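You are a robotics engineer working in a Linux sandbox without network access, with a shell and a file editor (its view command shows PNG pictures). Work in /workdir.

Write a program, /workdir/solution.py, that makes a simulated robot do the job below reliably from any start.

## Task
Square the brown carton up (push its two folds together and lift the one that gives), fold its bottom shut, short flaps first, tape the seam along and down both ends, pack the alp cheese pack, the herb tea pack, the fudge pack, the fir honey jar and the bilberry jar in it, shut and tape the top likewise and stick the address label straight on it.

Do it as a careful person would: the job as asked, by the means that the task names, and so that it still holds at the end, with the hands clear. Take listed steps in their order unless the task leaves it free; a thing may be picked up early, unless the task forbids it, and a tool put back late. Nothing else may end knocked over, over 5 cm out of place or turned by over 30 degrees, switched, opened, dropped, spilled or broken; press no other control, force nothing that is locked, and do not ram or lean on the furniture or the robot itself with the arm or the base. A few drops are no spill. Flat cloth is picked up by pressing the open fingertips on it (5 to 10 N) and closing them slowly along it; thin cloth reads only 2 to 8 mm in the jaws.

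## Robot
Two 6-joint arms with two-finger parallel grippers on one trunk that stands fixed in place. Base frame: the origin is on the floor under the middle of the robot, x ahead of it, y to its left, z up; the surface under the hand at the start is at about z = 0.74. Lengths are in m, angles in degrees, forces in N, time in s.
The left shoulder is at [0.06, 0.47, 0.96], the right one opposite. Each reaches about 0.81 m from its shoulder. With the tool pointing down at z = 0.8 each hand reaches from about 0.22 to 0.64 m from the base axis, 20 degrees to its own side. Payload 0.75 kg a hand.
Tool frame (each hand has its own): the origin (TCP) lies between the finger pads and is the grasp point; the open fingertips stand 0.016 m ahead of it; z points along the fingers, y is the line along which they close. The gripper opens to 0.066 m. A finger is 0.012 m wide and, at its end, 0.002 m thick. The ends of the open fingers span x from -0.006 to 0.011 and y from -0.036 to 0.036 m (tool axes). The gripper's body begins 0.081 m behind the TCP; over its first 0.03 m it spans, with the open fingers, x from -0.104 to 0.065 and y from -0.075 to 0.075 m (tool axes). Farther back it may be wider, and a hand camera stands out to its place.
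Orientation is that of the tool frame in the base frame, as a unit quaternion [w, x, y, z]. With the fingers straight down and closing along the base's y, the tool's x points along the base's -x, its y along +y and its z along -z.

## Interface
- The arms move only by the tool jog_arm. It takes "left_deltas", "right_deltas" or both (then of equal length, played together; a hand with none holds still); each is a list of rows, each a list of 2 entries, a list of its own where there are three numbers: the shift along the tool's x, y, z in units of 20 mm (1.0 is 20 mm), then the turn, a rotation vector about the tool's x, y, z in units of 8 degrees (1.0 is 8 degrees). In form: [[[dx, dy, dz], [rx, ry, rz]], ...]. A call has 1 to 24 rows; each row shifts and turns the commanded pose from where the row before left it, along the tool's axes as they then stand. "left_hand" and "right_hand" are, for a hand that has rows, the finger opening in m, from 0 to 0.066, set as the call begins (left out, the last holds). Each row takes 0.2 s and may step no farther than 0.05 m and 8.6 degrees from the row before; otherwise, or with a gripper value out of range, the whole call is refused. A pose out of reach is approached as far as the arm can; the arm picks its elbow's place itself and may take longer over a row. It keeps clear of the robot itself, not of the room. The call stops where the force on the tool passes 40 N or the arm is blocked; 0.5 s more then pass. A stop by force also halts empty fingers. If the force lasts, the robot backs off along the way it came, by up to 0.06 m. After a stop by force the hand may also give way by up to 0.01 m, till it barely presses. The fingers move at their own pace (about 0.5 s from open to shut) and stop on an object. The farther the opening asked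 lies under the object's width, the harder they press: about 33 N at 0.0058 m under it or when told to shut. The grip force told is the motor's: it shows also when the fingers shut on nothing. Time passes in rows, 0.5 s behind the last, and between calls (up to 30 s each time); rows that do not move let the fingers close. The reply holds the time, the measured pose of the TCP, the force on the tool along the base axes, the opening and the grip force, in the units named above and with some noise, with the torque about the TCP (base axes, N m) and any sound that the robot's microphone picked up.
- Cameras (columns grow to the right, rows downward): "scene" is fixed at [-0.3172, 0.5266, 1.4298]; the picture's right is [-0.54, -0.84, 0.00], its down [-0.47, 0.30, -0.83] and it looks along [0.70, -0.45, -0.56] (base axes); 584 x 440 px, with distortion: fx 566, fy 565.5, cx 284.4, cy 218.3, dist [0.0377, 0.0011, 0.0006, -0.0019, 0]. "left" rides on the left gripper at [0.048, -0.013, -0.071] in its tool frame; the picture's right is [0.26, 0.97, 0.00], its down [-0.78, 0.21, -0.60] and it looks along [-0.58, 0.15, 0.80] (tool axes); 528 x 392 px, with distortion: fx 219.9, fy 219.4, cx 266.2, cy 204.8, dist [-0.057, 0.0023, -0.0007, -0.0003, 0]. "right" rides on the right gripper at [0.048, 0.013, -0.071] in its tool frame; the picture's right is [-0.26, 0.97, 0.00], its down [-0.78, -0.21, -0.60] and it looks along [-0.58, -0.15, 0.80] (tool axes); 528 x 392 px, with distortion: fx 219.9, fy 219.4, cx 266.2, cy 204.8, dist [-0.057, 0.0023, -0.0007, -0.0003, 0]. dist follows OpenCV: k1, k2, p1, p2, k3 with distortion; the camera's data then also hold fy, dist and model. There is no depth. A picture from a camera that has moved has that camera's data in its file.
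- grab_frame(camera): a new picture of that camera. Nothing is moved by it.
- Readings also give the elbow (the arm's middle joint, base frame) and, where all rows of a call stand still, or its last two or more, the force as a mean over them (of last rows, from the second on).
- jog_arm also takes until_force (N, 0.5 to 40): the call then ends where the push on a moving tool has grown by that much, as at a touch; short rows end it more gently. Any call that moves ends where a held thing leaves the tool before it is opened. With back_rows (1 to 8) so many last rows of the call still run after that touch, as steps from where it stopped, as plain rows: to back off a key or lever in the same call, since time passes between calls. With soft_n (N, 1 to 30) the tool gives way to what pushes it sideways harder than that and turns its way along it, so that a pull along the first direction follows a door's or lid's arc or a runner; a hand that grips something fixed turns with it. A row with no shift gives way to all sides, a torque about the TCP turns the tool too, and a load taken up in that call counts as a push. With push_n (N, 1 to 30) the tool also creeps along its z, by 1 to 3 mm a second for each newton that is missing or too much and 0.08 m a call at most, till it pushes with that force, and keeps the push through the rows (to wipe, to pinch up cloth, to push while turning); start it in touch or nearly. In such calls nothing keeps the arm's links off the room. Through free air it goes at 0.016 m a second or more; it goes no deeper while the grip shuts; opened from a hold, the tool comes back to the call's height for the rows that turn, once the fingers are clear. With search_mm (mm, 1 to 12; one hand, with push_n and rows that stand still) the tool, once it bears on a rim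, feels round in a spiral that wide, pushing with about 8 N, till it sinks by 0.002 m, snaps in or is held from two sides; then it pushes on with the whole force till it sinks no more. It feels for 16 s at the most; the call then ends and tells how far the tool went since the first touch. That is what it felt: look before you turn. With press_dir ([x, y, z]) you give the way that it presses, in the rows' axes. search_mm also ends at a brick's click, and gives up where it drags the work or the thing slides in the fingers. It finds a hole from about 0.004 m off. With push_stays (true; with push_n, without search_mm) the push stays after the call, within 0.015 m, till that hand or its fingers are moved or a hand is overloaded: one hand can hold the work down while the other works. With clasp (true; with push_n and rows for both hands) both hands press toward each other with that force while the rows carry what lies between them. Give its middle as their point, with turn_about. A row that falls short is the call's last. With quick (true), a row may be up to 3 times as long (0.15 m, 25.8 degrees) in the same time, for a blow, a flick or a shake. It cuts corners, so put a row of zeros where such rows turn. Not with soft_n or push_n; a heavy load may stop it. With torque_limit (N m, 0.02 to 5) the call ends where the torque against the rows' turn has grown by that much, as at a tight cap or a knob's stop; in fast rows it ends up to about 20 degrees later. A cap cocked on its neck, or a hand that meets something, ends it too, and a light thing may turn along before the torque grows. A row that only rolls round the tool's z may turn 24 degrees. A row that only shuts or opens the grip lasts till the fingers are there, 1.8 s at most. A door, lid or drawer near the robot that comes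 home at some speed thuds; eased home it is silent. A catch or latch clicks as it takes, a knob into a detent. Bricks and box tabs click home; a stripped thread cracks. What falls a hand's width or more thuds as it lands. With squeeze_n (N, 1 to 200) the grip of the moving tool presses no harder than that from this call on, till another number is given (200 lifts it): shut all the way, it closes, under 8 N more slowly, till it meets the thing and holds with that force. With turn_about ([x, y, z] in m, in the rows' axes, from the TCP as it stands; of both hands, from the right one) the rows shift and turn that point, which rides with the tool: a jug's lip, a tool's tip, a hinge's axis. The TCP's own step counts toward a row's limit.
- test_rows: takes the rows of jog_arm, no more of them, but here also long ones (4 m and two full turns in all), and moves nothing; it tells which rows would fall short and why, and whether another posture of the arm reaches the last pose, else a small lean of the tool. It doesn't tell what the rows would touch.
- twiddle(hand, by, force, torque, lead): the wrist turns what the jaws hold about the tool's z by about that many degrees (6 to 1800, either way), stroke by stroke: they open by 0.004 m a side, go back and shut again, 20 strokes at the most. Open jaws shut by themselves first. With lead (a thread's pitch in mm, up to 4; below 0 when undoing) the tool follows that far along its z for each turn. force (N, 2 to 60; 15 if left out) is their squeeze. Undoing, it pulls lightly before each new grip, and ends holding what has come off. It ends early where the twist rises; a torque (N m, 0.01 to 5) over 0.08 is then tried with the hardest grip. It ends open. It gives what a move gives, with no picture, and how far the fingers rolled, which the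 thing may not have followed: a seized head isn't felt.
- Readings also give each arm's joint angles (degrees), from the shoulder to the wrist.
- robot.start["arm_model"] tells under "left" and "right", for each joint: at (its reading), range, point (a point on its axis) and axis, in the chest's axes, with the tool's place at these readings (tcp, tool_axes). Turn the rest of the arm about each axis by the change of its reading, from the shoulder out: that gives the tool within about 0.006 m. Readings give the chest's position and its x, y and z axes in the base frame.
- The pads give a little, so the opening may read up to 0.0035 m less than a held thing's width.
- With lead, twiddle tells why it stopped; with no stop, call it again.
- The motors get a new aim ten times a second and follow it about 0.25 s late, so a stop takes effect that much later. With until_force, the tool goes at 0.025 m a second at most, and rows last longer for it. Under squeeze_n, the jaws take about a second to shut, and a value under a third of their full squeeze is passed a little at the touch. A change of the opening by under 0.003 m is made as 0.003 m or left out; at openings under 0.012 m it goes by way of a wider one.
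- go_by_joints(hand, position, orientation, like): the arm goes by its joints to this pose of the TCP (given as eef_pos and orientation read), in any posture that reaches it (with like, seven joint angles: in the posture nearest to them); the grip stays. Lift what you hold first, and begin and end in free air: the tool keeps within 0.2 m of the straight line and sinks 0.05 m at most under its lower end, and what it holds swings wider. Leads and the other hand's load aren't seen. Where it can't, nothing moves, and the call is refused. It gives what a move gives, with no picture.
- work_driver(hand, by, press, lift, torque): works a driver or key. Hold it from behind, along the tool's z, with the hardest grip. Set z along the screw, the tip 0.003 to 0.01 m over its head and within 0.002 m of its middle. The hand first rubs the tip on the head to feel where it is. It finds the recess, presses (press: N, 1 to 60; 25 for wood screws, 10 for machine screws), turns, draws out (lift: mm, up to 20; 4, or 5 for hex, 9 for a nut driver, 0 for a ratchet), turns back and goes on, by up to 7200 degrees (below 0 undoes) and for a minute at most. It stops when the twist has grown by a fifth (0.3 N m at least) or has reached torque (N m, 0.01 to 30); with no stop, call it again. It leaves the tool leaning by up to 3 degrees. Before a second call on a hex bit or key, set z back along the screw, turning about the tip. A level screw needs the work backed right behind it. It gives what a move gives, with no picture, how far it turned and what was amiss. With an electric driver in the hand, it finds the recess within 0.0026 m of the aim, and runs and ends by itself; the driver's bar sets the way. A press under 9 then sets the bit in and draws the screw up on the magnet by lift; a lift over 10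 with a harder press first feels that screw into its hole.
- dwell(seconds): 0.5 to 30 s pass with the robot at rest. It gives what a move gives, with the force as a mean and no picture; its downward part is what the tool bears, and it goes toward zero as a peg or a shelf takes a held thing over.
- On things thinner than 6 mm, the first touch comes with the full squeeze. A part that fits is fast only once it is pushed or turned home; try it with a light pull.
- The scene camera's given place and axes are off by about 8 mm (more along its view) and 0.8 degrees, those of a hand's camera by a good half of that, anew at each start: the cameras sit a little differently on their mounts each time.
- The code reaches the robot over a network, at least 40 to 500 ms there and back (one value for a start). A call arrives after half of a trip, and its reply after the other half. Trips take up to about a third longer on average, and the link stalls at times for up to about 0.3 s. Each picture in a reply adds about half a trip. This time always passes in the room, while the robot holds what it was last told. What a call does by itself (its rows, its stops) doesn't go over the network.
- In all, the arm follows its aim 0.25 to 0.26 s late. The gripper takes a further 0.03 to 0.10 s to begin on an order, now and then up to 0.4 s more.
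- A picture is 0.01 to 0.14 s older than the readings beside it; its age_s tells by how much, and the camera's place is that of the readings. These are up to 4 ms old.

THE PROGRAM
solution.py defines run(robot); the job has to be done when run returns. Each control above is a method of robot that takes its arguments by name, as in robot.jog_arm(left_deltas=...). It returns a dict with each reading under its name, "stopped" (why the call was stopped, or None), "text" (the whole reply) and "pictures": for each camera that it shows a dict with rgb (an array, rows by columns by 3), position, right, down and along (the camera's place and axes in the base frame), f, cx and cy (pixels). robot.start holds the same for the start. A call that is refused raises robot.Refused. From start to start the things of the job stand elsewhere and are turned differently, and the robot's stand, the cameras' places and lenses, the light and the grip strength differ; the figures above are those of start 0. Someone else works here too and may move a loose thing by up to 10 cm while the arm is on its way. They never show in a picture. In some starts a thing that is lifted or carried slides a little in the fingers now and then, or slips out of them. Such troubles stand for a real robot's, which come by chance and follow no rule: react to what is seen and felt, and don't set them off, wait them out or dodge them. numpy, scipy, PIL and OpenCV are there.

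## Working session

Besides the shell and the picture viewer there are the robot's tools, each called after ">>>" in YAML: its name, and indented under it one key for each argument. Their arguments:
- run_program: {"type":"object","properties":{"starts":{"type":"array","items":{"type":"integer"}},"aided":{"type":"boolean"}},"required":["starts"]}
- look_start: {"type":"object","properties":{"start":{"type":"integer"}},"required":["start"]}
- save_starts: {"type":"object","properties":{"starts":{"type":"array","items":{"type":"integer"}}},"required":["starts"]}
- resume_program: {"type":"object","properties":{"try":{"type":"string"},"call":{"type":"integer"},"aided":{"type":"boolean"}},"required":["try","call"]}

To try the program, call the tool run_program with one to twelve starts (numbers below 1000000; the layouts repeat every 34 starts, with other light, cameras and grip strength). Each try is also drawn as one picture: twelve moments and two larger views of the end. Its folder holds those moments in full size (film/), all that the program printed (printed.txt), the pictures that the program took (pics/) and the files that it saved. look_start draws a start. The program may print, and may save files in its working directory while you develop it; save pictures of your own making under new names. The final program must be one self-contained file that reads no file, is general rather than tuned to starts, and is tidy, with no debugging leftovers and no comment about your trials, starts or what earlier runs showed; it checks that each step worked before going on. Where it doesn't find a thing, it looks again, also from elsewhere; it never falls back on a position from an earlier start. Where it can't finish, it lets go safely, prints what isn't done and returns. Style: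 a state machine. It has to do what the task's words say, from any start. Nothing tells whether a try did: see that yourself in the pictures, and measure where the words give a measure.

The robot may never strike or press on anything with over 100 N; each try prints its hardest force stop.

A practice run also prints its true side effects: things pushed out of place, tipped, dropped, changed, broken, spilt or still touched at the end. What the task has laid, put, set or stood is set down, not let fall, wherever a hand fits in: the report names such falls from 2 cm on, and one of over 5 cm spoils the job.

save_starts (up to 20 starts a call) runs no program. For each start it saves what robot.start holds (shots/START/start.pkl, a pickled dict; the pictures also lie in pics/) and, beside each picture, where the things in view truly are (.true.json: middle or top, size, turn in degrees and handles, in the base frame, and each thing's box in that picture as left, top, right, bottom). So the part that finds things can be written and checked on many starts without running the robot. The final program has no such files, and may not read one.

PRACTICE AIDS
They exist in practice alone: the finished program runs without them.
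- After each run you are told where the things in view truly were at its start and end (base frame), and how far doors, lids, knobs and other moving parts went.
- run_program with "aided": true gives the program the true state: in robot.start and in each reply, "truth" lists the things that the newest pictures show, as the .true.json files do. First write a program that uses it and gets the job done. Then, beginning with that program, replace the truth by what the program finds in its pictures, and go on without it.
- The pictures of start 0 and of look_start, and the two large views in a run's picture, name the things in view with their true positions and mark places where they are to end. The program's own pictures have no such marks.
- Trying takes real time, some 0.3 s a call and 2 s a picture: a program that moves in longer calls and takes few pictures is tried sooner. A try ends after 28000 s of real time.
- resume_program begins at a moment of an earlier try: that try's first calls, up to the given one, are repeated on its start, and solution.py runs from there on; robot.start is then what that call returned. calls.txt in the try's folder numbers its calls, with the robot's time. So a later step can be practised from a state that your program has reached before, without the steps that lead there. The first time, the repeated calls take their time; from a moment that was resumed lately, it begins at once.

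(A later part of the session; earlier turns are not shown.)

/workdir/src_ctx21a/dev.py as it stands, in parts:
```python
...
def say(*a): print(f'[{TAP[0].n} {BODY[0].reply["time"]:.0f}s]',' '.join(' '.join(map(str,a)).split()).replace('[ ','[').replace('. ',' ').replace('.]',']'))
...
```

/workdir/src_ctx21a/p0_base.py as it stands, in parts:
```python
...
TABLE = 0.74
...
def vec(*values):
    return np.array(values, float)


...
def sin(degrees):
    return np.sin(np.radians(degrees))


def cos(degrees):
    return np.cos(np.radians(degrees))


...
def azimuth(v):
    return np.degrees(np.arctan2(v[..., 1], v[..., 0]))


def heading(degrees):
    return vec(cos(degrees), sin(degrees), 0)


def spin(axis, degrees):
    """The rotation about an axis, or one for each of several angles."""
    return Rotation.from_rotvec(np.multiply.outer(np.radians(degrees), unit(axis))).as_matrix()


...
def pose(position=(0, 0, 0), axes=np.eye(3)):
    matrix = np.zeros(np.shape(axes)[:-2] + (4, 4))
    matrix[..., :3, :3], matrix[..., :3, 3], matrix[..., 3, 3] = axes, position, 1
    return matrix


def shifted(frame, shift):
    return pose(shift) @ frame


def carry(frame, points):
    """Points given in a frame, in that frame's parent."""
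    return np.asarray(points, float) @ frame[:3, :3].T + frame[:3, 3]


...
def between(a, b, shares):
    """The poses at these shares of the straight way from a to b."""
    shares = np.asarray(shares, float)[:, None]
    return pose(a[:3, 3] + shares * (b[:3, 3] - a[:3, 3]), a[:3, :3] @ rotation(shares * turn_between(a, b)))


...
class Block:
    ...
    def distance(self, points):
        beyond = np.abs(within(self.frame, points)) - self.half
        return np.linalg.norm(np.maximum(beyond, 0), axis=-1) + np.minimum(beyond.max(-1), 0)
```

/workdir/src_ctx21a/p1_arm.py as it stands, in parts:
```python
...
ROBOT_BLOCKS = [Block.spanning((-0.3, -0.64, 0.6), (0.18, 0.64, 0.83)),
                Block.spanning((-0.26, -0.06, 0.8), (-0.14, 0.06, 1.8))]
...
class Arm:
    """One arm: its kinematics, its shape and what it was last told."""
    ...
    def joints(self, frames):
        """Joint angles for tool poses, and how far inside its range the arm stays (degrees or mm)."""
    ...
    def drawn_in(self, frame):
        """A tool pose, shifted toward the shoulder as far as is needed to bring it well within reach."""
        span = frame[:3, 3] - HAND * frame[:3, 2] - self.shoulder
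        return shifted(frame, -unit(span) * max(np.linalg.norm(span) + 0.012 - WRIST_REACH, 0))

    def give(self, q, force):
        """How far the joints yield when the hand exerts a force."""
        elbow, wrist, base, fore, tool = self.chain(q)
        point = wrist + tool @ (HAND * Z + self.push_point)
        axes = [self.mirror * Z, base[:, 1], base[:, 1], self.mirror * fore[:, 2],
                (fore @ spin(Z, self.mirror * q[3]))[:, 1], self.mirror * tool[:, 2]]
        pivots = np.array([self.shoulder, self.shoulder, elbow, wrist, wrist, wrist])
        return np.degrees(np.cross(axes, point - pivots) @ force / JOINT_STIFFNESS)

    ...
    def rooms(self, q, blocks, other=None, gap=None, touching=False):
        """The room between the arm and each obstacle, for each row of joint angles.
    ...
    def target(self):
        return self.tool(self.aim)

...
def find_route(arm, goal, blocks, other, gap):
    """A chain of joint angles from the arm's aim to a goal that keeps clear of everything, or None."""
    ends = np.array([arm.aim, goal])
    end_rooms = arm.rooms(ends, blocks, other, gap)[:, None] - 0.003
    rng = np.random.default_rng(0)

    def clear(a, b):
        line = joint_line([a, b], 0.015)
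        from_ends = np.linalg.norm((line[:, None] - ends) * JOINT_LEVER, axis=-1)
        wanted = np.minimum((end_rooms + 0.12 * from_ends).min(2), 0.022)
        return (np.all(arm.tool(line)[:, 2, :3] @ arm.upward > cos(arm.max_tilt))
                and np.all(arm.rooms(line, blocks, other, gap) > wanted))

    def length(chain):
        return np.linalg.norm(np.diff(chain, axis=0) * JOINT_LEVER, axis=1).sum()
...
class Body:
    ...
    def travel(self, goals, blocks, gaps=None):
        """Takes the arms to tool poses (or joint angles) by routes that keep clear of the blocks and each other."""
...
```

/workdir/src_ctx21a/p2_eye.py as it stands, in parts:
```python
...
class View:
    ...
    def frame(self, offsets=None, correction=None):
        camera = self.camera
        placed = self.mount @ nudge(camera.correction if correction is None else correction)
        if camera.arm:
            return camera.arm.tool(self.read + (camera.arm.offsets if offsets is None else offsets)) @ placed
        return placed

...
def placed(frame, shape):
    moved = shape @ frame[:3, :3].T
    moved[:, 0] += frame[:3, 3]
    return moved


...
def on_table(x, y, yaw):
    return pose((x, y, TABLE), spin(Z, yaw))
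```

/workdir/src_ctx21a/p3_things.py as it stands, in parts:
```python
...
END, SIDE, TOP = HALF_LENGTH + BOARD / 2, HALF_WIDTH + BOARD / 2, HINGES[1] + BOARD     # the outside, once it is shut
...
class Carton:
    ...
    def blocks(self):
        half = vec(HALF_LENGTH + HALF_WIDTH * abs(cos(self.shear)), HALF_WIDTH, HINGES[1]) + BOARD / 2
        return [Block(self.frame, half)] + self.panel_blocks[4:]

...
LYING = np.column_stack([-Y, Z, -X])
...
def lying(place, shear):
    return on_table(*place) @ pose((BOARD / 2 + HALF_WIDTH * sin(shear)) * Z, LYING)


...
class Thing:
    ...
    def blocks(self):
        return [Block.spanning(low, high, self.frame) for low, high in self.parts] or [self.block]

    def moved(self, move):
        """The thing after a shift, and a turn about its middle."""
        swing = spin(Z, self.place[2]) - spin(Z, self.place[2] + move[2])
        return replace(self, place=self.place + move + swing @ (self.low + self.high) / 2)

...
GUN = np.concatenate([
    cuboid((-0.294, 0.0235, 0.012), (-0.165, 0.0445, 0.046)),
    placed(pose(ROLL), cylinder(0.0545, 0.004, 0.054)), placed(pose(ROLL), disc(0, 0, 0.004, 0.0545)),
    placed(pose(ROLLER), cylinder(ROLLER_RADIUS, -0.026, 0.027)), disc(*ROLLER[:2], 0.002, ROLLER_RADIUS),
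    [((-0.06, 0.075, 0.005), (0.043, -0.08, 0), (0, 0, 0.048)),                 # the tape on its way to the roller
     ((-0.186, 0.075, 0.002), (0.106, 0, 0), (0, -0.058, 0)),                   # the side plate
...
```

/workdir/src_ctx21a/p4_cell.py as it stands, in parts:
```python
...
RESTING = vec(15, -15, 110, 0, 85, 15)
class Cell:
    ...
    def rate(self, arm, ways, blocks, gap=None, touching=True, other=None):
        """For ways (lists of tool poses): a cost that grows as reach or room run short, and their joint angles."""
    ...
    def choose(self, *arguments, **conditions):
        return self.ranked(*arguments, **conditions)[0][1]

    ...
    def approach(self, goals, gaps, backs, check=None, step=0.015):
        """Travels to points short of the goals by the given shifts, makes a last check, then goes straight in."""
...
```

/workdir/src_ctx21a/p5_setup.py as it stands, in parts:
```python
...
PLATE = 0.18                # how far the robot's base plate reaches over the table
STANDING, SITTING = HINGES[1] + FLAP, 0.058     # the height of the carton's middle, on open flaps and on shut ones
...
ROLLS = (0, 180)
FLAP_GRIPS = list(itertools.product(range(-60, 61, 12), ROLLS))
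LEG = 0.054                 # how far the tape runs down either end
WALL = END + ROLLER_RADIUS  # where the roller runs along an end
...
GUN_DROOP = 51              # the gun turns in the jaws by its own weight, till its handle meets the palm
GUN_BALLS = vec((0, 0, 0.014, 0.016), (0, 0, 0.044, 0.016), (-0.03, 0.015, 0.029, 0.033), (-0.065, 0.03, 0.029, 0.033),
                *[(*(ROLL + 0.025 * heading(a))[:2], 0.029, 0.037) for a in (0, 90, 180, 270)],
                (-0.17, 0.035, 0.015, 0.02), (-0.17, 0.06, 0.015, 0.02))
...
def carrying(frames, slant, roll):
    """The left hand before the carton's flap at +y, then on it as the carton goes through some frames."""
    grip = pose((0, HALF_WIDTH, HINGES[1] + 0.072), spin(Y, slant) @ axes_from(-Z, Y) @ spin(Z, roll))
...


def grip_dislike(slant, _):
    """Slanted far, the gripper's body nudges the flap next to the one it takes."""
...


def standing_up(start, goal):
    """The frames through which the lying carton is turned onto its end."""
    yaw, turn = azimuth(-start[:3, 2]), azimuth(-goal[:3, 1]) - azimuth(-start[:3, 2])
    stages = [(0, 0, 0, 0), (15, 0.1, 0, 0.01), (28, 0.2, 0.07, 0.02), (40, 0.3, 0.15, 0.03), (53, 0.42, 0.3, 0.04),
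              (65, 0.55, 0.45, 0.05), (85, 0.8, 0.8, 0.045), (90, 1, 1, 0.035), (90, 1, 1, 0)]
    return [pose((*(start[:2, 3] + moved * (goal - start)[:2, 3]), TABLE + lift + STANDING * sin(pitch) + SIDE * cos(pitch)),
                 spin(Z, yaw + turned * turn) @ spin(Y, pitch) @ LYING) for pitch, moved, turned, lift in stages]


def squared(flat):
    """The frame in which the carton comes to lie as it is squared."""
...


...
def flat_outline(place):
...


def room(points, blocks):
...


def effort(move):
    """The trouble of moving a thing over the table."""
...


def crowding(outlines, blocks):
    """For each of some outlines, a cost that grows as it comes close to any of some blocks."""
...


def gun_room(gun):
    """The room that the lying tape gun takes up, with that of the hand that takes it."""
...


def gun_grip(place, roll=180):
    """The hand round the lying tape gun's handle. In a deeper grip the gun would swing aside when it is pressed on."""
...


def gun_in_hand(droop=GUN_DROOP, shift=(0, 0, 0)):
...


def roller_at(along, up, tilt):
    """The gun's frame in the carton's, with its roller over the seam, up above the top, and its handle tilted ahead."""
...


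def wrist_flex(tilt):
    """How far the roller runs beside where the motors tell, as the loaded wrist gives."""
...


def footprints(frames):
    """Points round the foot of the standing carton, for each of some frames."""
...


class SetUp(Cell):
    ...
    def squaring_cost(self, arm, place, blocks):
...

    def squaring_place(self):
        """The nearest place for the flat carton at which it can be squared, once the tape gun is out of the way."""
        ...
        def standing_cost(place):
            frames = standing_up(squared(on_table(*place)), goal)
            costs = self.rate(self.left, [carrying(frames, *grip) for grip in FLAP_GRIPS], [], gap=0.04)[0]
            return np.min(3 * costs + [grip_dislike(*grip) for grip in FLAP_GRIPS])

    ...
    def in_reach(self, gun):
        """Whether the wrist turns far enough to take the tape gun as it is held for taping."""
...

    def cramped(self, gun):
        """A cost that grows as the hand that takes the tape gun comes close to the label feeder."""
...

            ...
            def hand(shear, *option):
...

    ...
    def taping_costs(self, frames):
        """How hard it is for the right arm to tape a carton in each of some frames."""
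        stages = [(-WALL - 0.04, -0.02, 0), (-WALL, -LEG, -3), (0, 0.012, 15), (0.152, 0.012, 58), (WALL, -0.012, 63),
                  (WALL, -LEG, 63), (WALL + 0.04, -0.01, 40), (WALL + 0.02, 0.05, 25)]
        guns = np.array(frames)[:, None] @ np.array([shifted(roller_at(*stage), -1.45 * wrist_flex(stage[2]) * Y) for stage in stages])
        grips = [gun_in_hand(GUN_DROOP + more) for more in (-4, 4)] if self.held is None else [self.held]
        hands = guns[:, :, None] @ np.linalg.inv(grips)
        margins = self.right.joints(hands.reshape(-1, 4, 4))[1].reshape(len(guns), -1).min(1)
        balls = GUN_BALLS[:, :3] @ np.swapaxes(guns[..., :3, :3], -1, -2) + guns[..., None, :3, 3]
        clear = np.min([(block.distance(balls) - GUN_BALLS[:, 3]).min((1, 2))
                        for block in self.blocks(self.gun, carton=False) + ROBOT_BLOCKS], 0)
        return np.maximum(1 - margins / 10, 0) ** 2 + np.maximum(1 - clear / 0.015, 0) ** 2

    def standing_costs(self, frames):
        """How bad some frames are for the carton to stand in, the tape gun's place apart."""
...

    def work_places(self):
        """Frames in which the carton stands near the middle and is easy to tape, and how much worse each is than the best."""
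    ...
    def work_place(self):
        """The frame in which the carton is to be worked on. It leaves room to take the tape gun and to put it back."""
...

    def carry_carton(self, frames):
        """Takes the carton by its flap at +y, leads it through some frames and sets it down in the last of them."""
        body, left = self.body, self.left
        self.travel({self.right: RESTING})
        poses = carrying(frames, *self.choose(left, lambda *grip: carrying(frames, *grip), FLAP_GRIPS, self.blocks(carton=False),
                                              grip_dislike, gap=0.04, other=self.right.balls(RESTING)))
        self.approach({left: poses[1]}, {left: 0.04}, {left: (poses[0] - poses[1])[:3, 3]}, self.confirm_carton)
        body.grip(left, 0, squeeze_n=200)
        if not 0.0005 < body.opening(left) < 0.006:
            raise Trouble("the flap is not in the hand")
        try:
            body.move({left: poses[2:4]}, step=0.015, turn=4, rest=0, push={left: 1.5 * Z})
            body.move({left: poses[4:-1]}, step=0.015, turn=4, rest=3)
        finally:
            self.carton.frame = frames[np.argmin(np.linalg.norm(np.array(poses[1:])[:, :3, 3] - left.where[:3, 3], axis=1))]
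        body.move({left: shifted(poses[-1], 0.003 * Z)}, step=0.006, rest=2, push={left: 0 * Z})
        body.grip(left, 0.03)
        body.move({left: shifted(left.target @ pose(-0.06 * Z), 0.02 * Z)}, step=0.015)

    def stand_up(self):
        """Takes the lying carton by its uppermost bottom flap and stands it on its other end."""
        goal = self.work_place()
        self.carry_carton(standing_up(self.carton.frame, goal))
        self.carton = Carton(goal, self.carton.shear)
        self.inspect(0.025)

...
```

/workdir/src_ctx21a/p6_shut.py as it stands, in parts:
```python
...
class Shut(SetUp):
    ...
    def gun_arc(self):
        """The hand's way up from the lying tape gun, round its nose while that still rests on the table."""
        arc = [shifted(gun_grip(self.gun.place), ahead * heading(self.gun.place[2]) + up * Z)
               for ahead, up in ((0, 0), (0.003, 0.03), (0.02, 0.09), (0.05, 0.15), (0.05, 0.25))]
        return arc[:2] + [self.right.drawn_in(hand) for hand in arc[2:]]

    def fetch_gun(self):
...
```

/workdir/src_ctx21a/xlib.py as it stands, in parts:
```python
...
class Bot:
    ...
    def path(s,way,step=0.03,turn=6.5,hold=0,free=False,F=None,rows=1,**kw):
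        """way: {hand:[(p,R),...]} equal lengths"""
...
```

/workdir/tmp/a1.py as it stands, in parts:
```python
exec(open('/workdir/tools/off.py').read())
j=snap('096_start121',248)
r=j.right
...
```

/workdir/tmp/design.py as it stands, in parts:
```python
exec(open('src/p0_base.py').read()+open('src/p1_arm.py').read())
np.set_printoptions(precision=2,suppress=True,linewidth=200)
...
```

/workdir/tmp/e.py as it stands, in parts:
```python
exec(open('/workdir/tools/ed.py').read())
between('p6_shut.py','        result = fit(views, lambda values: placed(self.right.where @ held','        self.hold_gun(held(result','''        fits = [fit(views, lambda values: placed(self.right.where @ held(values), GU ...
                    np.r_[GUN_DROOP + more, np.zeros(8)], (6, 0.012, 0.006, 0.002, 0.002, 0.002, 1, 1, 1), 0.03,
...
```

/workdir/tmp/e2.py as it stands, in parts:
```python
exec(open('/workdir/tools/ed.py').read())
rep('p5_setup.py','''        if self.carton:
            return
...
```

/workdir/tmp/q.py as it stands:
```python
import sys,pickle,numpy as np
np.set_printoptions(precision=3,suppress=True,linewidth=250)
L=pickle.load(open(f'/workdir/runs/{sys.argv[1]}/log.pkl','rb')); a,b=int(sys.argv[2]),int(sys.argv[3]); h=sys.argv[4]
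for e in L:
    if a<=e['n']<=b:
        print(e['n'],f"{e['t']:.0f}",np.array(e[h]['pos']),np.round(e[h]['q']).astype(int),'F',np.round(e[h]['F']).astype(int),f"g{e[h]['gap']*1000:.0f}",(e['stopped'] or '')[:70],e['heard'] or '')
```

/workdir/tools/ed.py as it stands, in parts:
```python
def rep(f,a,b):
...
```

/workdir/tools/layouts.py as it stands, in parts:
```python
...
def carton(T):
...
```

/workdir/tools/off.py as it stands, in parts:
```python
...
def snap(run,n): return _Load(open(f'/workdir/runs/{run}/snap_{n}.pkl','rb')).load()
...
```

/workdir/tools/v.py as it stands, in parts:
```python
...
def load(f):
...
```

```bash
cd /workdir && cat > tmp/a2.py <<'EOF'
exec(open('/workdir/tools/off.py').read())
j=snap('096_start121',248)
def detail(j,frame,grips):
    stages = [(-WALL - 0.04, -0.02, 0), (-WALL, -LEG, -3), (0, 0.012, 15), (0.152, 0.012, 58), (WALL, -0.012, 63),(WALL, -LEG, 63), (WALL + 0.04, -0.01, 40), (WALL + 0.02, 0.05, 25)]
    guns = frame @ np.array([shifted(roller_at(*stage), -1.45 * wrist_flex(stage[2]) * Y) for stage in stages])
    for g in grips:
        q,m=j.right.joints(guns@np.linalg.inv(g)); print('m',m.round(), q[m.argmin()].round())
    balls = GUN_BALLS[:, :3] @ np.swapaxes(guns[..., :3, :3], -1, -2) + guns[..., None, :3, 3]
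    for b in j.blocks(j.gun,carton=False)+ROBOT_BLOCKS:
        c=(b.distance(balls)-GUN_BALLS[:,3]).min(1)
        if c.min()<0.03: print('  clear',b.frame[:3,3],c)
detail(j,j.carton.frame,[j.held,gun_in_hand(47),gun_in_hand(51),gun_in_hand(55)])
j=snap('096_start121',192); w=j.work_place(); print(w[:3,3],azimuth(w[:3,0]),j.taping_costs([w]),j.standing_costs([w]),crowding(footprints([w]),gun_room(j.gun)))
detail(j,w,[gun_in_hand(47),gun_in_hand(51),gun_in_hand(55)])
EOF
python3 tmp/a2.py; grep -n 'place costs' runs/096_*/printed.txt | cut -c1-80; grep -h '^\[[0-9 s]*\] gun \[' runs/096_*/printed.txt | cut -c1-90
```

```text
m [-9. 21. 51. 27. 25. 24. 34. 21.] [ 24.  45.  11.  19.  96. -32.]
m [21. 41. 43. 37. 34. 31. 47. 51.] [ 22.  30.  45.  28.  72. -42.]
m [ 9. 39. 49. 34. 31. 29. 44. 44.] [ 22.  35.  36.  24.  79. -38.]
m [-3. 27. 55. 31. 28. 26. 39. 31.] [ 23.  42.  21.  21.  89. -34.]
[ 0.4   -0.07   0.882] 150.0 [0.288] [0.64] [0.369]
m [29. 43. 43. 34. 30. 28. 43. 48.] [100.  38.  69. -73.  78.  33.]
m [17. 41. 49. 31. 27. 25. 41. 38.] [ 22.  31.  42.  24.  75. -37.]
m [ 5. 34. 55. 24. 24. 22. 36. 23.] [ 23.  36.  32.  20.  84. -34.]
runs/096_start121/printed.txt:62:[196 322s] place costs 1.91 1.3
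runs/096_start125/printed.txt:54:[171 314s] place costs 0.0 0.0
runs/096_start125/printed.txt:191:[562 1014s] place costs 0.35 0.02
runs/096_start126/printed.txt:55:[186 311s] place costs 0.0 0.0
runs/096_start126/printed.txt:193:[578 974s] place costs 0.39 0.02
runs/096_start127/printed.txt:54:[175 351s] place costs 0.51 0.09
runs/096_start127/printed.txt:190:[565 1156s] place costs 0.38 0.02
runs/096_start128/printed.txt:53:[165 270s] place costs 0.0 0.0
runs/096_start128/printed.txt:196:[567 918s] place costs 0.48 0.02
runs/096_start129/printed.txt:70:[255 450s] place costs 0.0 0.0
runs/096_start129/printed.txt:204:[644 1165s] place costs 1.11 0.02
runs/096_start130/printed.txt:54:[192 342s] place costs 1.0 0.05
runs/096_start130/printed.txt:195:[598 1036s] place costs 0.75 0.22
runs/096_start131/printed.txt:57:[200 351s] place costs 0.41 0.04
runs/096_start131/printed.txt:225:[668 1105s] place costs 0.11 0.02
runs/096_start132/printed.txt:58:[205 392s] place costs 0.0 0.0
runs/096_start132/printed.txt:206:[624 1174s] place costs 0.3 0.02
runs/096_start133/printed.txt:56:[190 349s] place costs 9.36 0.0
runs/096_start133/printed.txt:199:[596 1056s] place costs 0.75 0.02
runs/096_start134/printed.txt:55:[193 323s] place costs 0.26 0.0
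runs/096_start134/printed.txt:197:[601 983s] place costs 0.23 0.02
[244 404s] gun [57.211 0 0.01 0 -0.001 0.001 -0.972 0.067 -0.174] 0.78 355 true [-191 -30 
[191 355s] gun [51.493 0.004 -0.004 0 -0 -0 -0.314 -0.002 -0.103] 0.92 272 true [-179 -1 -
[581 1054s] gun [51.836 0.005 -0.004 0 -0 -0 -0.688 -0.009 -0.081] 0.87 311 true [-177 -1 
[206 348s] gun [51.595 0.001 -0.001 0 0.001 -0 -0.407 -0.014 0.025] 0.77 334 true [-178 -6
[597 1008s] gun [50.994 0.006 0.001 0 -0.001 0 -0.084 0.002 0.282] 0.83 356 true [-174 0 -
[195 398s] gun [52.682 0.003 -0.003 0 -0 -0 -0.177 0.212 -0.072] 0.92 249 true [-179 -9 -3
[585 1198s] gun [51.937 0.001 -0.004 0 -0.001 -0 0.031 -0.019 -0.329] 0.82 365 true [-184 
[185 307s] gun [54.435 0.004 -0.002 0 0 -0 -0.162 -0.086 0.299] 0.94 460 true [-178 -12 -5
[586 952s] gun [52.809 0.003 -0.005 0 -0.001 -0.001 -0.344 -0.037 0.333] 0.9 563 true [-17
[274 490s] gun [50.981 0.008 -0.003 0 -0.001 -0 -1.05 0.02 -0.201] 0.9 452 true [-175 6 -1
[678 1232s] gun [52.417 0.005 -0.001 0 -0 -0 -0.629 -0.031 -0.169] 0.94 461 true [-177 -2 
[227 407s] gun [52.838 0.003 -0.002 0 0.001 -0 -0.681 0.205 -0.44 ] 0.86 374 true [-176 -1
[630 1098s] gun [53.079 0.003 -0.003 0 -0 -0 -0.828 0.201 0.139] 0.92 362 true [-174 -8 -4
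[220 390s] gun [54.644 0.003 -0.003 0 -0 -0 -0.43 0.16 0.086] 0.95 470 true [-176 -10 -7] 
[689 1142s] gun [56.739 0.004 0.004 0 0 0 -0.218 -0.165 0.48 ] 0.94 476 true [-177 -21 -14
[225 435s] gun [52.463 0.006 -0.003 0 -0.001 -0 -0.632 0.223 0.192] 0.86 395 true [-178 -3
[643 1216s] gun [52.784 0.002 -0.001 0 -0 -0 -0.49 -0.045 -0.049] 0.86 436 true [-179 -10 
[225 414s] gun [53.131 0.005 -0.003 0 -0.001 -0 -0.329 -0.046 -0.26 ] 0.86 383 true [-177 
[630 1116s] gun [52.778 0.005 -0.006 0 -0.001 -0.001 -0.527 -0.028 -0.019] 0.9 376 true [-
[215 364s] gun [54.252 -0.002 -0.003 -0 -0 -0 0.16 -0.09 -0.41 ] 0.83 310 true [-181 -18 8
[620 1019s] gun [49.25 0.01 -0.005 0 -0 -0.001 -0.335 0.075 -0.058] 0.83 256 true [-177 11
```

```bash
cd /workdir && cat > tmp/a3.py <<'EOF'
exec(open('/workdir/tools/off.py').read())
def arcclear(j):
    arc=j.gun_arc(); raw=shifted(gun_grip(j.gun.place),0.05*heading(j.gun.place[2])+0.15*Z)
    out=[]
    for fr,d in zip(arc[2:]+[between(arc[3],arc[4],[0.5])[0]],(26,51,51,51)):
        p=carry(fr@gun_in_hand(d),GUN_BALLS[:,:3]); out.append([(b.distance(p)-GUN_BALLS[:,3]).min() for b in (j.label.block,j.fixed[0])])
    return np.array(out).T, np.linalg.norm((raw-arc[3])[:3,3])
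for run in sorted(glob.glob('/workdir/runs/096_*')+glob.glob('/workdir/runs/08[0-1]_*')+glob.glob('/workdir/runs/079_*')):
    r=os.path.basename(run)
    for line in open(run+'/printed.txt'):
        if line.rstrip().endswith('] fetch_gun'):
            n=int(line[1:].split()[0])
            try: j=snap(r,n)
            except Exception as e: print(r,'x'); break
            c,d=arcclear(j); print(r,n,j.gun.place,(c*1000).round().astype(int).tolist(),round(d,3)); break
EOF
python3 tmp/a3.py
```

```text
079_start34 187 [  0.663  -0.492 -14.824] [[36, 45, 79, 60], [41, 48, 79, 63]] 0.0
079_start35 171 [ 0.603 -0.334  4.735] [[51, 59, 94, 76], [87, 99, 137, 118]] 0.0
079_start36 194 [ 0.617 -0.31   4.592] [[51, 86, 137, 108], [55, 68, 105, 87]] 0.0
079_start37 223 [ 0.624 -0.486 -9.688] [[20, 24, 54, 31], [161, 173, 206, 189]] 0.0
079_start40 180 [ 0.599 -0.423 -8.675] [[54, 60, 81, 63], [128, 139, 174, 156]] 0.0
079_start41 170 [ 0.565 -0.326  2.407] [[69, 102, 155, 125], [75, 88, 125, 106]] 0.0
079_start48 207 [ 0.653 -0.302 -2.931] [[23, 63, 121, 88], [40, 52, 90, 71]] 0.0
079_start52 181 [ 0.663 -0.324  0.566] [[65, 82, 127, 105], [-39, -26, 11, -8]] 0.0
079_start58 225 [ 0.624 -0.39  -7.461] [[21, 17, 36, 20], [35, 45, 80, 62]] 0.0
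079_start67 176 [ 0.594 -0.333  2.844] [[76, 99, 144, 119], [20, 33, 71, 52]] 0.0
096_start121 211 [  0.718  -0.381 -39.41 ] [[5, -13, 1, -10], [23, 55, 111, 83]] 0.036
096_start125 171 [ 0.578 -0.334  4.608] [[47, 54, 80, 61], [104, 117, 155, 136]] 0.0
096_start126 186 [ 0.638 -0.367  1.568] [[43, 36, 54, 39], [13, 26, 63, 44]] 0.0
096_start127 175 [ 0.591 -0.288  4.679] [[41, 49, 78, 58], [102, 115, 153, 134]] 0.0
096_start128 165 [ 0.605 -0.441 -4.801] [[117, 122, 132, 123], [65, 76, 108, 92]] 0.0
096_start129 255 [ 0.536 -0.498 -9.704] [[31, 42, 85, 64], [112, 120, 148, 134]] 0.0
096_start130 207 [  0.497  -0.321 -10.804] [[-8, -17, 25, -8], [129, 142, 179, 161]] 0.0
096_start131 200 [  0.634  -0.497 -11.708] [[22, 32, 69, 45], [155, 165, 197, 181]] 0.0
096_start132 205 [ 0.554 -0.421 -2.087] [[26, 37, 80, 58], [106, 117, 152, 134]] 0.0
096_start133 205 [ 0.64  -0.461 -7.375] [[10, 14, 35, 14], [81, 91, 121, 105]] 0.0
096_start134 193 [ 0.704 -0.317 -3.087] [[47, 74, 119, 94], [34, 47, 89, 68]] 0.0
```

```bash
cd /workdir && cat > tmp/a4.py <<'EOF'
exec(open('/workdir/tools/off.py').read())
j=snap('096_start121',40); j.gun_home=j.gun.moved(np.zeros(3))
print('gun',j.gun.place,'label',j.label.place,'flat',j.flat,'edge',j.edge)
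self=j
place, others = self.squaring_place(), self.blocks(self.gun, carton=False); print('place',place)
free = self.squaring_cost(self.right, place, others)
def hindrance(gun):
    if room(flat_outline(place), gun.blocks) < 0.01 and (self.carton or (gun.place != self.gun.place).any()): return np.inf
    return self.squaring_cost(self.right, place, gun.blocks + others) - free
others2, (frames, costs) = self.blocks(self.gun), self.work_places()
outlines, turning = footprints(frames), vec((max(0.37, self.edge + 0.08), -0.01, TABLE + 0.005))
rows=[]
for move in vec(*itertools.product(np.arange(-8, 13, 2) / 100, np.arange(-10, 9,2) / 100, range(-48, 49, 8))):
    gun=self.gun.moved(move); foot = placed(gun.frame, GUN)[:, 0] * (1, 1, 0) + (TABLE + 0.005) * Z
    if not self.in_reach(gun) or move.any() and (room(np.vstack([foot, carry(gun.frame, [0.015 * X])]), others2) < 0.012 or foot[:, 0].min() < max(PLATE + 0.01, self.edge - 0.03)): continue
    raw=shifted(gun_grip(gun.place),0.05*heading(gun.place[2])+0.15*Z); d=np.linalg.norm((raw-self.right.drawn_in(raw))[:3,3])
    c=[effort(move),25 * max(0.16 - room(turning, gun.blocks), 0),self.cramped(gun),2 * np.min(costs + crowding(outlines, gun_room(gun)))]
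    if sum(c)<9: c.append(hindrance(gun)); rows.append((sum(c),move,c,d))
rows.sort(key=lambda r:r[0])
for r in rows[:8]+[r for r in rows if r[3]<0.012][:8]: print(round(r[0],2),r[1],np.round(r[2],2),round(r[3],3))
im=np.full((700,700,3),255,np.uint8)
def px(p): return (int(350-p[1]*900-150),int(700-(p[0]-0.12)*900))
def blk(b,col):
    c=carry(b.frame,b.half*vec((1,1,0),(1,-1,0),(-1,-1,0),(-1,1,0))); cv2.polylines(im,[np.array([px(p) for p in c])],True,col,1)
for b in j.gun.blocks: blk(b,(0,0,255))
for b in j.gun.moved(rows[0][1]).blocks: blk(b,(255,0,255))
blk(j.label.block,(0,0,0)); cv2.line(im,px((j.edge,1)),px((j.edge,-1)),(0,128,0)); f=j.fixed[0]; x=carry(f.frame,-f.half*(1,0,0.5))[0]; cv2.line(im,px((x,.36)),px((x,-.36)),(128,128,0))
for p in flat_outline(place): cv2.circle(im,px(p),1,(0,100,200))
for p in footprints([frames[costs.argmin()]])[0]: cv2.circle(im,px(p),1,(200,100,0))
cv2.circle(im,px(turning[0]),144,(180,180,180)); cv2.imwrite('/workdir/tmp/m.png',im)
EOF
python3 tmp/a4.py
```

```text
gun [ 0.703 -0.23  -0.693] label [  0.534  -0.361 -19.091] flat [0.465 0.112 5.278] edge 0.32999999999999985
place [0.465 0.092 5.278]
3.75 [  0.08  -0.08 -40.  ] [1.82 0.   0.   1.94 0.  ] 0.036
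4.72 [  0.06  -0.08 -32.  ] [1.61 0.   0.   3.11 0.  ] 0.018
5.32 [  0.    -0.06 -16.  ] [1.11 0.   0.26 3.95 0.  ] 0.0
5.34 [ 0.02 -0.06 -8.  ] [1.04 0.   1.46 2.84 0.  ] 0.0
6.05 [ 0.02 -0.04 -8.  ] [0.91 0.   0.   5.15 0.  ] 0.0
6.49 [  0.06  -0.06 -48.  ] [1.84 0.11 0.   4.54 0.  ] 0.024
6.57 [ 0.   -0.04 -8.  ] [0.87 0.   0.   5.7  0.  ] 0.0
6.58 [  0.02  -0.06 -16.  ] [1.14 0.   0.42 5.02 0.  ] 0.0
5.32 [  0.    -0.06 -16.  ] [1.11 0.   0.26 3.95 0.  ] 0.0
5.34 [ 0.02 -0.06 -8.  ] [1.04 0.   1.46 2.84 0.  ] 0.0
6.05 [ 0.02 -0.04 -8.  ] [0.91 0.   0.   5.15 0.  ] 0.0
6.57 [ 0.   -0.04 -8.  ] [0.87 0.   0.   5.7  0.  ] 0.0
6.58 [  0.02  -0.06 -16.  ] [1.14 0.   0.42 5.02 0.  ] 0.0
7.29 [ 0.   -0.04  0.  ] [0.82 0.   0.01 6.46 0.  ] 0.0
7.44 [ 0.   -0.06 -8.  ] [1.02 0.   2.45 3.97 0.  ] 0.0
8.04 [ 0.   -0.04  8.  ] [0.87 0.   0.21 6.96 0.  ] 0.0
```

View /workdir/tmp/m.png

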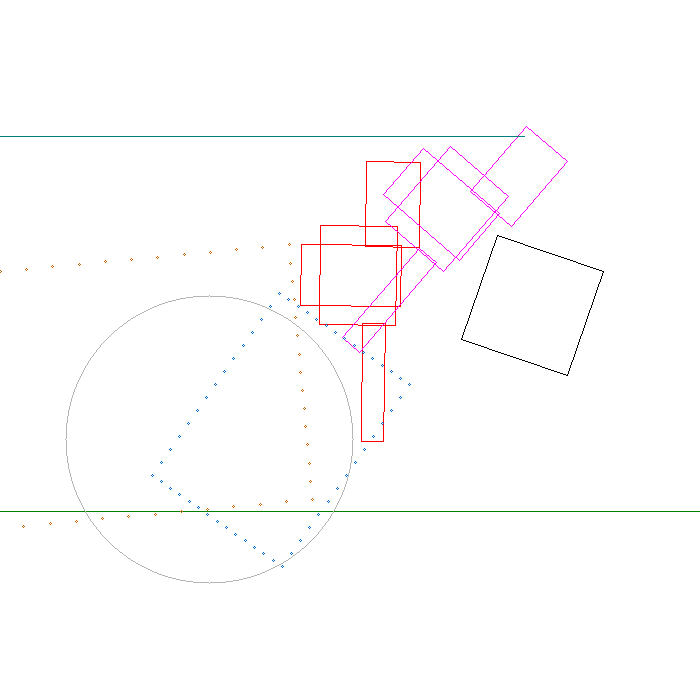

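```bash
cd /workdir && cat > tmp/a5.py <<'EOF'
exec(open('/workdir/tools/off.py').read())
j=snap('096_start124',111); goal=j.work_place()
def cost(start,goal,grips=FLAP_GRIPS,f=standing_up):
    fr=f(start,goal); c=j.rate(j.left,[carrying(fr,*g) for g in grips],[],gap=0.04,other=j.right.balls(RESTING))[0]
    return c.min()
def su2(early):
    def f(start, goal):
        yaw, turn = azimuth(-start[:3, 2]), azimuth(-goal[:3, 1]) - azimuth(-start[:3, 2])
        stages = [(0, 0, 0, 0), (15, 0.1, 0, 0.01), (28, 0.2, 0.07, 0.02), (40, 0.3, 0.15, 0.03), (53, 0.42, 0.3, 0.04),
              (65, 0.55, 0.45, 0.05), (85, 0.8, 0.8, 0.045), (90, 1, 1, 0.035), (90, 1, 1, 0)]
        return [pose((*(start[:2, 3] + moved * (goal - start)[:2, 3]), TABLE + lift + STANDING * sin(pitch) + SIDE * cos(pitch)),
                 spin(Z, yaw + (turned+early*(moved-turned)) * turn) @ spin(Y, pitch) @ LYING) for pitch, moved, turned, lift in stages]
    return f
fine=list(itertools.product(range(-60,61,6),ROLLS))
for x in 0.36,0.42,0.48:
  for y in -0.06,-0.02,0.04,0.12:
    row=[]
    for yaw in -35,-28,-22,-15,0,15,30:
        s=lying((x,y,yaw),90)
        c=[cost(s,goal),cost(s,goal,fine),cost(s,goal,fine,su2(1)),cost(s,goal,fine,su2(2))]
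        row.append('/'.join('--' if not np.isfinite(k) else f'{k*10:2.0f}' for k in c))
    print(x,f'{y:5}',*row,sep='  ')
EOF
python3 tmp/a5.py
```

```text
0.36  -0.06  --/--/--/--  --/--/ 8/ 8  16/ 6/ 6/ 7   6/ 6/ 6/ 6   6/ 6/ 6/ 6   6/ 6/ 6/ 6   6/ 6/ 6/ 6
0.36  -0.02  --/--/--/--  --/--/ 6/11   6/ 6/ 6/ 6   6/ 6/ 6/ 6   6/ 6/ 6/ 6   6/ 6/ 6/ 6   6/ 6/ 6/ 6
0.36   0.04  --/--/10/10  --/ 6/ 6/ 6   6/ 6/ 6/ 6   6/ 6/ 6/ 6   6/ 6/ 6/ 6   6/ 6/ 6/ 6   6/ 6/ 6/ 6
0.36   0.12  --/--/--/--  29/29/29/29   9/ 7/ 7/ 7   6/ 6/ 6/ 6   6/ 6/ 6/ 6   6/ 6/ 6/ 6   6/ 6/ 6/ 6
0.42  -0.06  --/--/--/--  --/--/--/--  --/--/ 4/--   1/ 1/ 0/ 0   1/ 1/ 0/ 0   2/ 2/ 2/ 2   5/ 5/ 5/ 5
0.42  -0.02  --/--/--/--  --/--/--/--  --/--/ 4/ 4  13/ 2/ 1/ 1   1/ 1/ 1/ 1   2/ 2/ 2/ 2   5/ 5/ 5/ 5
0.42   0.04  --/--/--/--  --/--/--/--  --/ 7/ 0/ 0   5/ 2/ 2/ 2   6/ 5/ 1/ 1   2/ 2/ 2/ 2   5/ 5/ 5/ 5
0.42   0.12  --/--/--/--  --/--/--/--  --/--/ 3/ 3   5/ 5/ 5/ 5   6/ 5/ 5/ 5   4/ 4/ 2/ 2   5/ 5/ 5/ 5
0.48  -0.06  --/--/--/--  --/--/--/--  --/--/--/--  --/--/ 6/ 6   0/ 0/ 0/ 0   0/ 0/ 0/ 0   0/ 0/ 0/ 0
0.48  -0.02  --/--/--/--  --/--/--/--  --/--/--/--  --/--/ 4/--   0/ 0/ 0/ 0   0/ 0/ 0/ 0   0/ 0/ 0/ 0
0.48   0.04  --/--/--/--  --/--/--/--  --/--/--/--  --/--/ 4/ 6   0/ 0/ 0/ 0   0/ 0/ 0/ 0   0/ 0/ 0/ 0
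0.48   0.12  --/--/--/--  --/--/--/--  --/--/--/--  --/ 0/ 0/ 5   0/ 0/ 0/ 0   0/ 0/ 0/ 0   0/ 0/ 0/ 0
```

```bash
cd /workdir && cat > tmp/a5.py <<'EOF'
exec(open('/workdir/tools/off.py').read())
j=snap('096_start124',111); goal=j.work_place()
def cost(start,goal,grips=FLAP_GRIPS,f=standing_up):
    fr=f(start,goal); c=j.rate(j.left,[carrying(fr,*g) for g in grips],[],gap=0.04,other=j.right.balls(RESTING))[0]
    return (c+[grip_dislike(*g) for g in grips]).min()
def su2(early):
    def f(start, goal):
        yaw, turn = azimuth(-start[:3, 2]), azimuth(-goal[:3, 1]) - azimuth(-start[:3, 2])
        stages = [(0, 0, 0, 0), (15, 0.1, 0, 0.01), (28, 0.2, 0.07, 0.02), (40, 0.3, 0.15, 0.03), (53, 0.42, 0.3, 0.04),
              (65, 0.55, 0.45, 0.05), (85, 0.8, 0.8, 0.045), (90, 1, 1, 0.035), (90, 1, 1, 0)]
        return [pose((*(start[:2, 3] + moved * (goal - start)[:2, 3]), TABLE + lift + STANDING * sin(pitch) + SIDE * cos(pitch)),
                 spin(Z, yaw + turned*turn + early*(1-turned)*(pitch>0)) @ spin(Y, pitch) @ LYING) for pitch, moved, turned, lift in stages]
    return f
fine=list(itertools.product(range(-60,61,6),ROLLS))
for x in 0.36,0.42,0.48:
  for y in -0.06,-0.02,0.04,0.12:
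    row=[]
    for yaw in -42,-35,-28,-22,-15,0,30:
        s=lying((x,y,yaw),90)
        c=[cost(s,goal,fine),cost(s,goal,fine,su2(10)),cost(s,goal,fine,su2(20)),cost(s,goal,fine,su2(32))]
        row.append('/'.join('--' if not np.isfinite(k) else f'{k*10:2.0f}' for k in c))
    print(x,f'{y:5}',*row,sep='  ')
EOF
python3 tmp/a5.py
```

```text
0.36  -0.06  --/--/--/--  --/17/--/--  --/11/11/--   9/ 9/ 9/--   9/ 9/10/10   9/10/10/10  11/11/24/--
0.36  -0.02  --/--/--/--  --/--/--/--  --/ 8/ 9/--   8/ 9/ 9/--   8/ 9/ 9/ 9   9/ 9/ 9/10  10/10/11/27
0.36   0.04  --/--/--/--  --/12/12/--   8/ 8/ 8/13   8/ 8/ 8/ 8   8/ 8/ 8/ 8   8/ 8/ 8/ 9   9/ 9/10/11
0.36   0.12  --/--/--/--  --/--/--/--  31/29/28/28   8/ 8/ 8/ 8   8/ 8/ 8/ 8   8/ 8/ 8/ 8   8/ 8/ 8/ 9
0.42  -0.06  --/--/--/--  --/--/--/--  --/--/--/--  --/ 5/ 9/--   5/ 4/ 4/--   6/ 6/ 6/ 6  11/11/23/--
0.42  -0.02  --/--/--/--  --/--/--/--  --/ 9/--/--  --/ 7/ 7/--   5/ 4/ 4/--   6/ 6/ 6/ 6  10/10/12/--
0.42   0.04  --/--/--/--  --/--/--/--  --/ 8/--/--   9/ 3/ 3/--   5/ 5/ 5/ 9   8/ 6/ 6/ 6   9/ 9/10/12
0.42   0.12  --/--/--/--  --/--/--/--  --/--/13/--  --/ 5/ 5/--   8/ 8/ 8/ 8   8/ 8/ 8/ 8   8/ 8/ 8/ 9
0.48  -0.06  --/--/--/--  --/--/--/--  --/--/--/--  --/--/--/--  --/10/10/--   4/ 4/ 4/--   6/ 6/21/--
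0.48  -0.02  --/--/--/--  --/--/--/--  --/--/--/--  --/--/--/--  --/ 5/ 9/--   4/ 4/ 4/ 5   4/ 4/ 9/--
0.48   0.04  --/--/--/--  --/--/--/--  --/--/--/--  --/--/--/--  --/ 5/ 9/--   3/ 3/ 3/ 4   4/ 4/ 4/18
0.48   0.12  --/--/--/--  --/--/--/--  --/--/--/--  --/--/--/--   2/ 2/ 3/--   2/ 2/ 2/ 2   2/ 3/ 3/ 4
```

```bash
cd /workdir && cat > tmp/e1.py <<'EOF'
exec(open('/workdir/tools/ed.py').read())
rep('p1_arm.py','''    rng = np.random.default_rng(0)

    def clear(a, b):''','''    least_upright = min(cos(arm.max_tilt), arm.target[2, :3] @ arm.upward - 0.03)
    rng = np.random.default_rng(0)

    def clear(a, b):''')
rep('p1_arm.py','''@ arm.upward > cos(arm.max_tilt))''','''@ arm.upward > least_upright)''')
rep('p1_arm.py','''    def give(self, q, force):''','''    def leaned_in(self, frame, lever):
        """A tool pose, leaned toward the shoulder about a point so far below it, as is needed to bring it well within reach."""
        foot = frame[:3, 3] - lever * Z
        poses = pose(foot, spin(np.cross(Z, self.shoulder - foot), np.arange(16))) @ shifted(frame, -foot)
        return poses[np.argmax(np.minimum(self.joints(poses)[1], 12))]

    def give(self, q, force):''')
rep('p6_shut.py','''        arc = [shifted(gun_grip(self.gun.place), ahead * heading(self.gun.place[2]) + up * Z)
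               for ahead, up in ((0, 0), (0.003, 0.03), (0.02, 0.09), (0.05, 0.15), (0.05, 0.25))]
        return arc[:2] + [self.right.drawn_in(hand) for hand in arc[2:]]
''','''        arc = [shifted(gun_grip(self.gun.place), ahead * heading(self.gun.place[2]) + up * Z)
               for ahead, up in ((0, 0), (0.003, 0.03), (0.02, 0.09), (0.05, 0.15), (0.05, 0.25))]
        return arc[:2] + [self.right.leaned_in(hand, min(hand[2, 3] - TABLE, 0.18)) for hand in arc[2:]]
''')
rep('p5_setup.py','''        grips = [gun_in_hand(GUN_DROOP + more) for more in (-4, 4)] if self.held is None else [self.held]
        hands = guns[:, :, None] @ np.linalg.inv(grips)
''','''        grips = [gun_in_hand(GUN_DROOP + more) for more in (-4, 4)] if self.held is None else [self.held]
        hands = guns[:, int(self.held is not None):, None] @ np.linalg.inv(grips)
''')
rep('p5_setup.py','FLAP_GRIPS = list(itertools.product(range(-60, 61, 12), ROLLS))','FLAP_GRIPS = list(itertools.product(range(-60, 61, 6), ROLLS))')
rep('p5_setup.py','''def standing_up(start, goal):
    """The frames through which the lying carton is turned onto its end."""''','''def standing_up(start, goal, early=0):
    """The frames through which the lying carton is turned onto its end. Some of its turn about the upright may come early."""''')
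rep('p5_setup.py','''                 spin(Z, yaw + turned * turn) @ spin(Y, pitch) @ LYING) for pitch, moved, turned, lift in stages]''',
'''                 spin(Z, yaw + turned * turn + (1 - turned) * early * (pitch > 0)) @ spin(Y, pitch) @ LYING)
            for pitch, moved, turned, lift in stages]''')
rep('p5_setup.py','''            frames = standing_up(squared(on_table(*place)), goal)''','''            frames = standing_up(squared(on_table(*place - 4 * Z)), goal)''')
between('p5_setup.py','    def carry_carton(self, frames):','        self.approach({left: poses[1]}','''    def carry_carton(self, *courses):
        """Takes the carton by its flap at +y, leads it through the frames of the first course that is easy, and sets it down."""
        body, left = self.body, self.left
        self.travel({self.right: RESTING})
        course, *grip = self.choose(left, lambda course, *grip: carrying(courses[course], *grip),
                                    [(course, *grip) for course in range(len(courses)) for grip in FLAP_GRIPS],
                                    self.blocks(carton=False), lambda course, *grip: 0.6 * course + grip_dislike(*grip),
                                    gap=0.04, other=self.right.balls(RESTING))
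        frames, poses = courses[course], carrying(courses[course], *grip)
        say('carry', course, grip)
''')
rep('p5_setup.py','''        self.carry_carton(standing_up(self.carton.frame, goal))''','''        self.carry_carton(*(standing_up(self.carton.frame, goal, early) for early in (0, 10, 20)))''')
EOF
python3 tmp/e1.py; cat tools/ed.py; sed -n '/def carry_carton/,/def stand_up/p' src/p5_setup.py; python3 tmp/a3.py | grep 121; J=0 bash tools/dryall.sh 19 22
```

```text
def rep(f,a,b):
    f='/workdir/src/'+f; s=open(f).read(); assert s.count(a)==1,(f,s.count(a),a[:60]); open(f,'w').write(s.replace(a,b))
def between(f,a,z,b):
    f='/workdir/src/'+f; s=open(f).read(); assert s.count(a)==1,(f,s.count(a),a[:60]); i=s.index(a); j=s.index(z,i+1) if z else len(s); open(f,'w').write(s[:i]+b+s[j:])
    def carry_carton(self, *courses):
        """Takes the carton by its flap at +y, leads it through the frames of the first course that is easy, and sets it down."""
        body, left = self.body, self.left
        self.travel({self.right: RESTING})
        course, *grip = self.choose(left, lambda course, *grip: carrying(courses[course], *grip),
                                    [(course, *grip) for course in range(len(courses)) for grip in FLAP_GRIPS],
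                                    self.blocks(carton=False), lambda course, *grip: 0.6 * course + grip_dislike(*grip),
                                    gap=0.04, other=self.right.balls(RESTING))
        frames, poses = courses[course], carrying(courses[course], *grip)
        say('carry', course, grip)
        self.approach({left: poses[1]}, {left: 0.04}, {left: (poses[0] - poses[1])[:3, 3]}, self.confirm_carton)
        body.grip(left, 0, squeeze_n=200)
        if not 0.0005 < body.opening(left) < 0.006:
            raise Trouble("the flap is not in the hand")
        try:
            body.move({left: poses[2:4]}, step=0.015, turn=4, rest=0, push={left: 1.5 * Z})
            body.move({left: poses[4:-1]}, step=0.015, turn=4, rest=3)
        finally:
            self.carton.frame = frames[np.argmin(np.linalg.norm(np.array(poses[1:])[:, :3, 3] - left.where[:3, 3], axis=1))]
        body.move({left: shifted(poses[-1], 0.003 * Z)}, step=0.006, rest=2, push={left: 0 * Z})
        body.grip(left, 0.03)
        body.move({left: shifted(left.target @ pose(-0.06 * Z), 0.02 * Z)}, step=0.015)

    def stand_up(self):
079_start48 207 [ 0.653 -0.302 -2.931] [[23, 63, 121, 88], [40, 52, 90, 71]] 0.0
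096_start121 211 [  0.718  -0.381 -39.41 ] [[8, 13, 58, 28], [19, 34, 75, 54]] 0.019
096_start133 205 [ 0.64  -0.461 -7.375] [[10, 14, 35, 14], [81, 91, 121, 105]] 0.0
19 36s mgun11.3/-32 (39,-6,150 c0.0 s1.4 g0.0) (41,-3,150 c0.2 s0.2 g0.0) rgun11.3/-32 (65, 35, 0) slide tgun1.2/8
22 39s drag[ 10  -3 -16.] mgun8.5/-8 (37,-6,150 c0.0 s0.0 g0.0) (37,-1,155 c0.0 s0.0 g0.0) (65, 35, 0)
```

```bash
cd /workdir && python3 tmp/q.py 096_start129 768 798 right; cat > tmp/a6.py <<'EOF'
exec(open('/workdir/tools/off.py').read())
import re
for run in sorted(glob.glob('/workdir/runs/0[789]*')):
    if not os.path.exists(run+'/log.pkl'): continue
    L=pickle.load(open(run+'/log.pkl','rb'))
    for e in L:
        if 'body' in (e.get('text') or ''):
            h='right' if e['text'].startswith('right') else 'left'; a=Arm(h); w,x,y,z=e[h]['quat']; q=a.joints(pose(e[h]['pos'],Rotation.from_quat([x,y,z,w]).as_matrix()))[0]
            print(os.path.basename(run),e['n'],h,q.round(),np.array(e[h]['pos']),'rooms',a.rooms(q,[],None,e[h]['gap']).ravel(),'true',a.rooms(q+e[h]['off'],[],None,e[h]['gap']).ravel())
EOF
python3 tmp/a6.py
```

```text
768 1372 [ 0.25  -0.489  0.882] [ 44  -3   0 154 -52  69  62] F [ 3  3 -2] g30  
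772 1374 [ 0.249 -0.49   0.849] [ 44   7   0 155 -55  63  71] F [1 2 1] g30  
773 1376 [ 0.249 -0.49   0.848] [ 44   7   0 155 -55  63  71] F [1 2 2] g30  
774 1378 [ 0.236 -0.46   0.909] [ 53  -7   0 150 -43  79  57] F [ 0 -1 -3] g30  
775 1379 [ 0.236 -0.46   0.909] [ 53  -7   0 150 -43  79  57] F [ 1 -1 -3] g30  
776 1380 [ 0.237 -0.46   0.91 ] [ 53  -8   0 150 -43  79  57] F [ 1 -1 -4] g30  
777 1386 [ 0.298 -0.482  0.886] [ 29 -10   0 148 -49  56 -60] F [ 0  0 -3] g66  
780 1391 [ 0.25 -0.49  0.88] [ 44  -2   0 154 -52  69  61] F [1 1 1] g30  
784 1394 [ 0.25  -0.489  0.847] [ 44   7   0 154 -55  63  71] F [1 1 2] g30  
785 1396 [ 0.25  -0.489  0.847] [ 44   8   0 155 -55  63  71] F [0 1 2] g30  
786 1398 [ 0.236 -0.459  0.908] [ 53  -7   0 150 -43  78  58] F [ 1 -1 -5] g30  
787 1399 [ 0.236 -0.458  0.908] [ 53  -7   0 150 -43  78  58] F [ 0 -1 -3] g30  
788 1400 [ 0.236 -0.458  0.908] [ 53  -7   0 150 -43  78  58] F [ 0  0 -3] g30  
789 1405 [ 0.298 -0.48   0.889] [ 29 -10   0 148 -49  56 -60] F [ 0  0 -2] g66  
792 1410 [ 0.258 -0.486  0.877] [ 40   3   0 147 -47  72  62] F [-2 -4  1] g30  
796 1413 [ 0.261 -0.484  0.885] [ 40   0   0 147 -47  72  62] F [ 1  0 -3] g30  
797 1414 [ 0.259 -0.486  0.88 ] [ 40   3   0 147 -47  72  62] F [0 0 2] g30  
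798 1416 [ 0.257 -0.491  0.82 ] [ 39  18   0 148 -53  62  75] F [-2 -1  2] g30  
077_start12 119 left [  97.   38.  108. -106.   77.   56.] [ 0.191 -0.019  0.907] rooms [0.003 0.118 0.093 0.22 ] true [0.007 0.111 0.097 0.221]
077_start12 133 left [  92.   33.  118. -119.   72.   66.] [ 0.207 -0.009  0.908] rooms [0.004 0.156 0.094 0.207] true [0.008 0.15  0.098 0.208]
096_start129 772 right [ 44.   7. 155. -55.  63.  71.] [ 0.249 -0.49   0.849] rooms [0.022 0.395 0.086 0.005] true [0.024 0.395 0.089 0.009]
096_start129 784 right [ 44.   7. 155. -55.  63.  71.] [ 0.25  -0.489  0.847] rooms [0.022 0.395 0.084 0.006] true [0.024 0.395 0.087 0.01 ]
```

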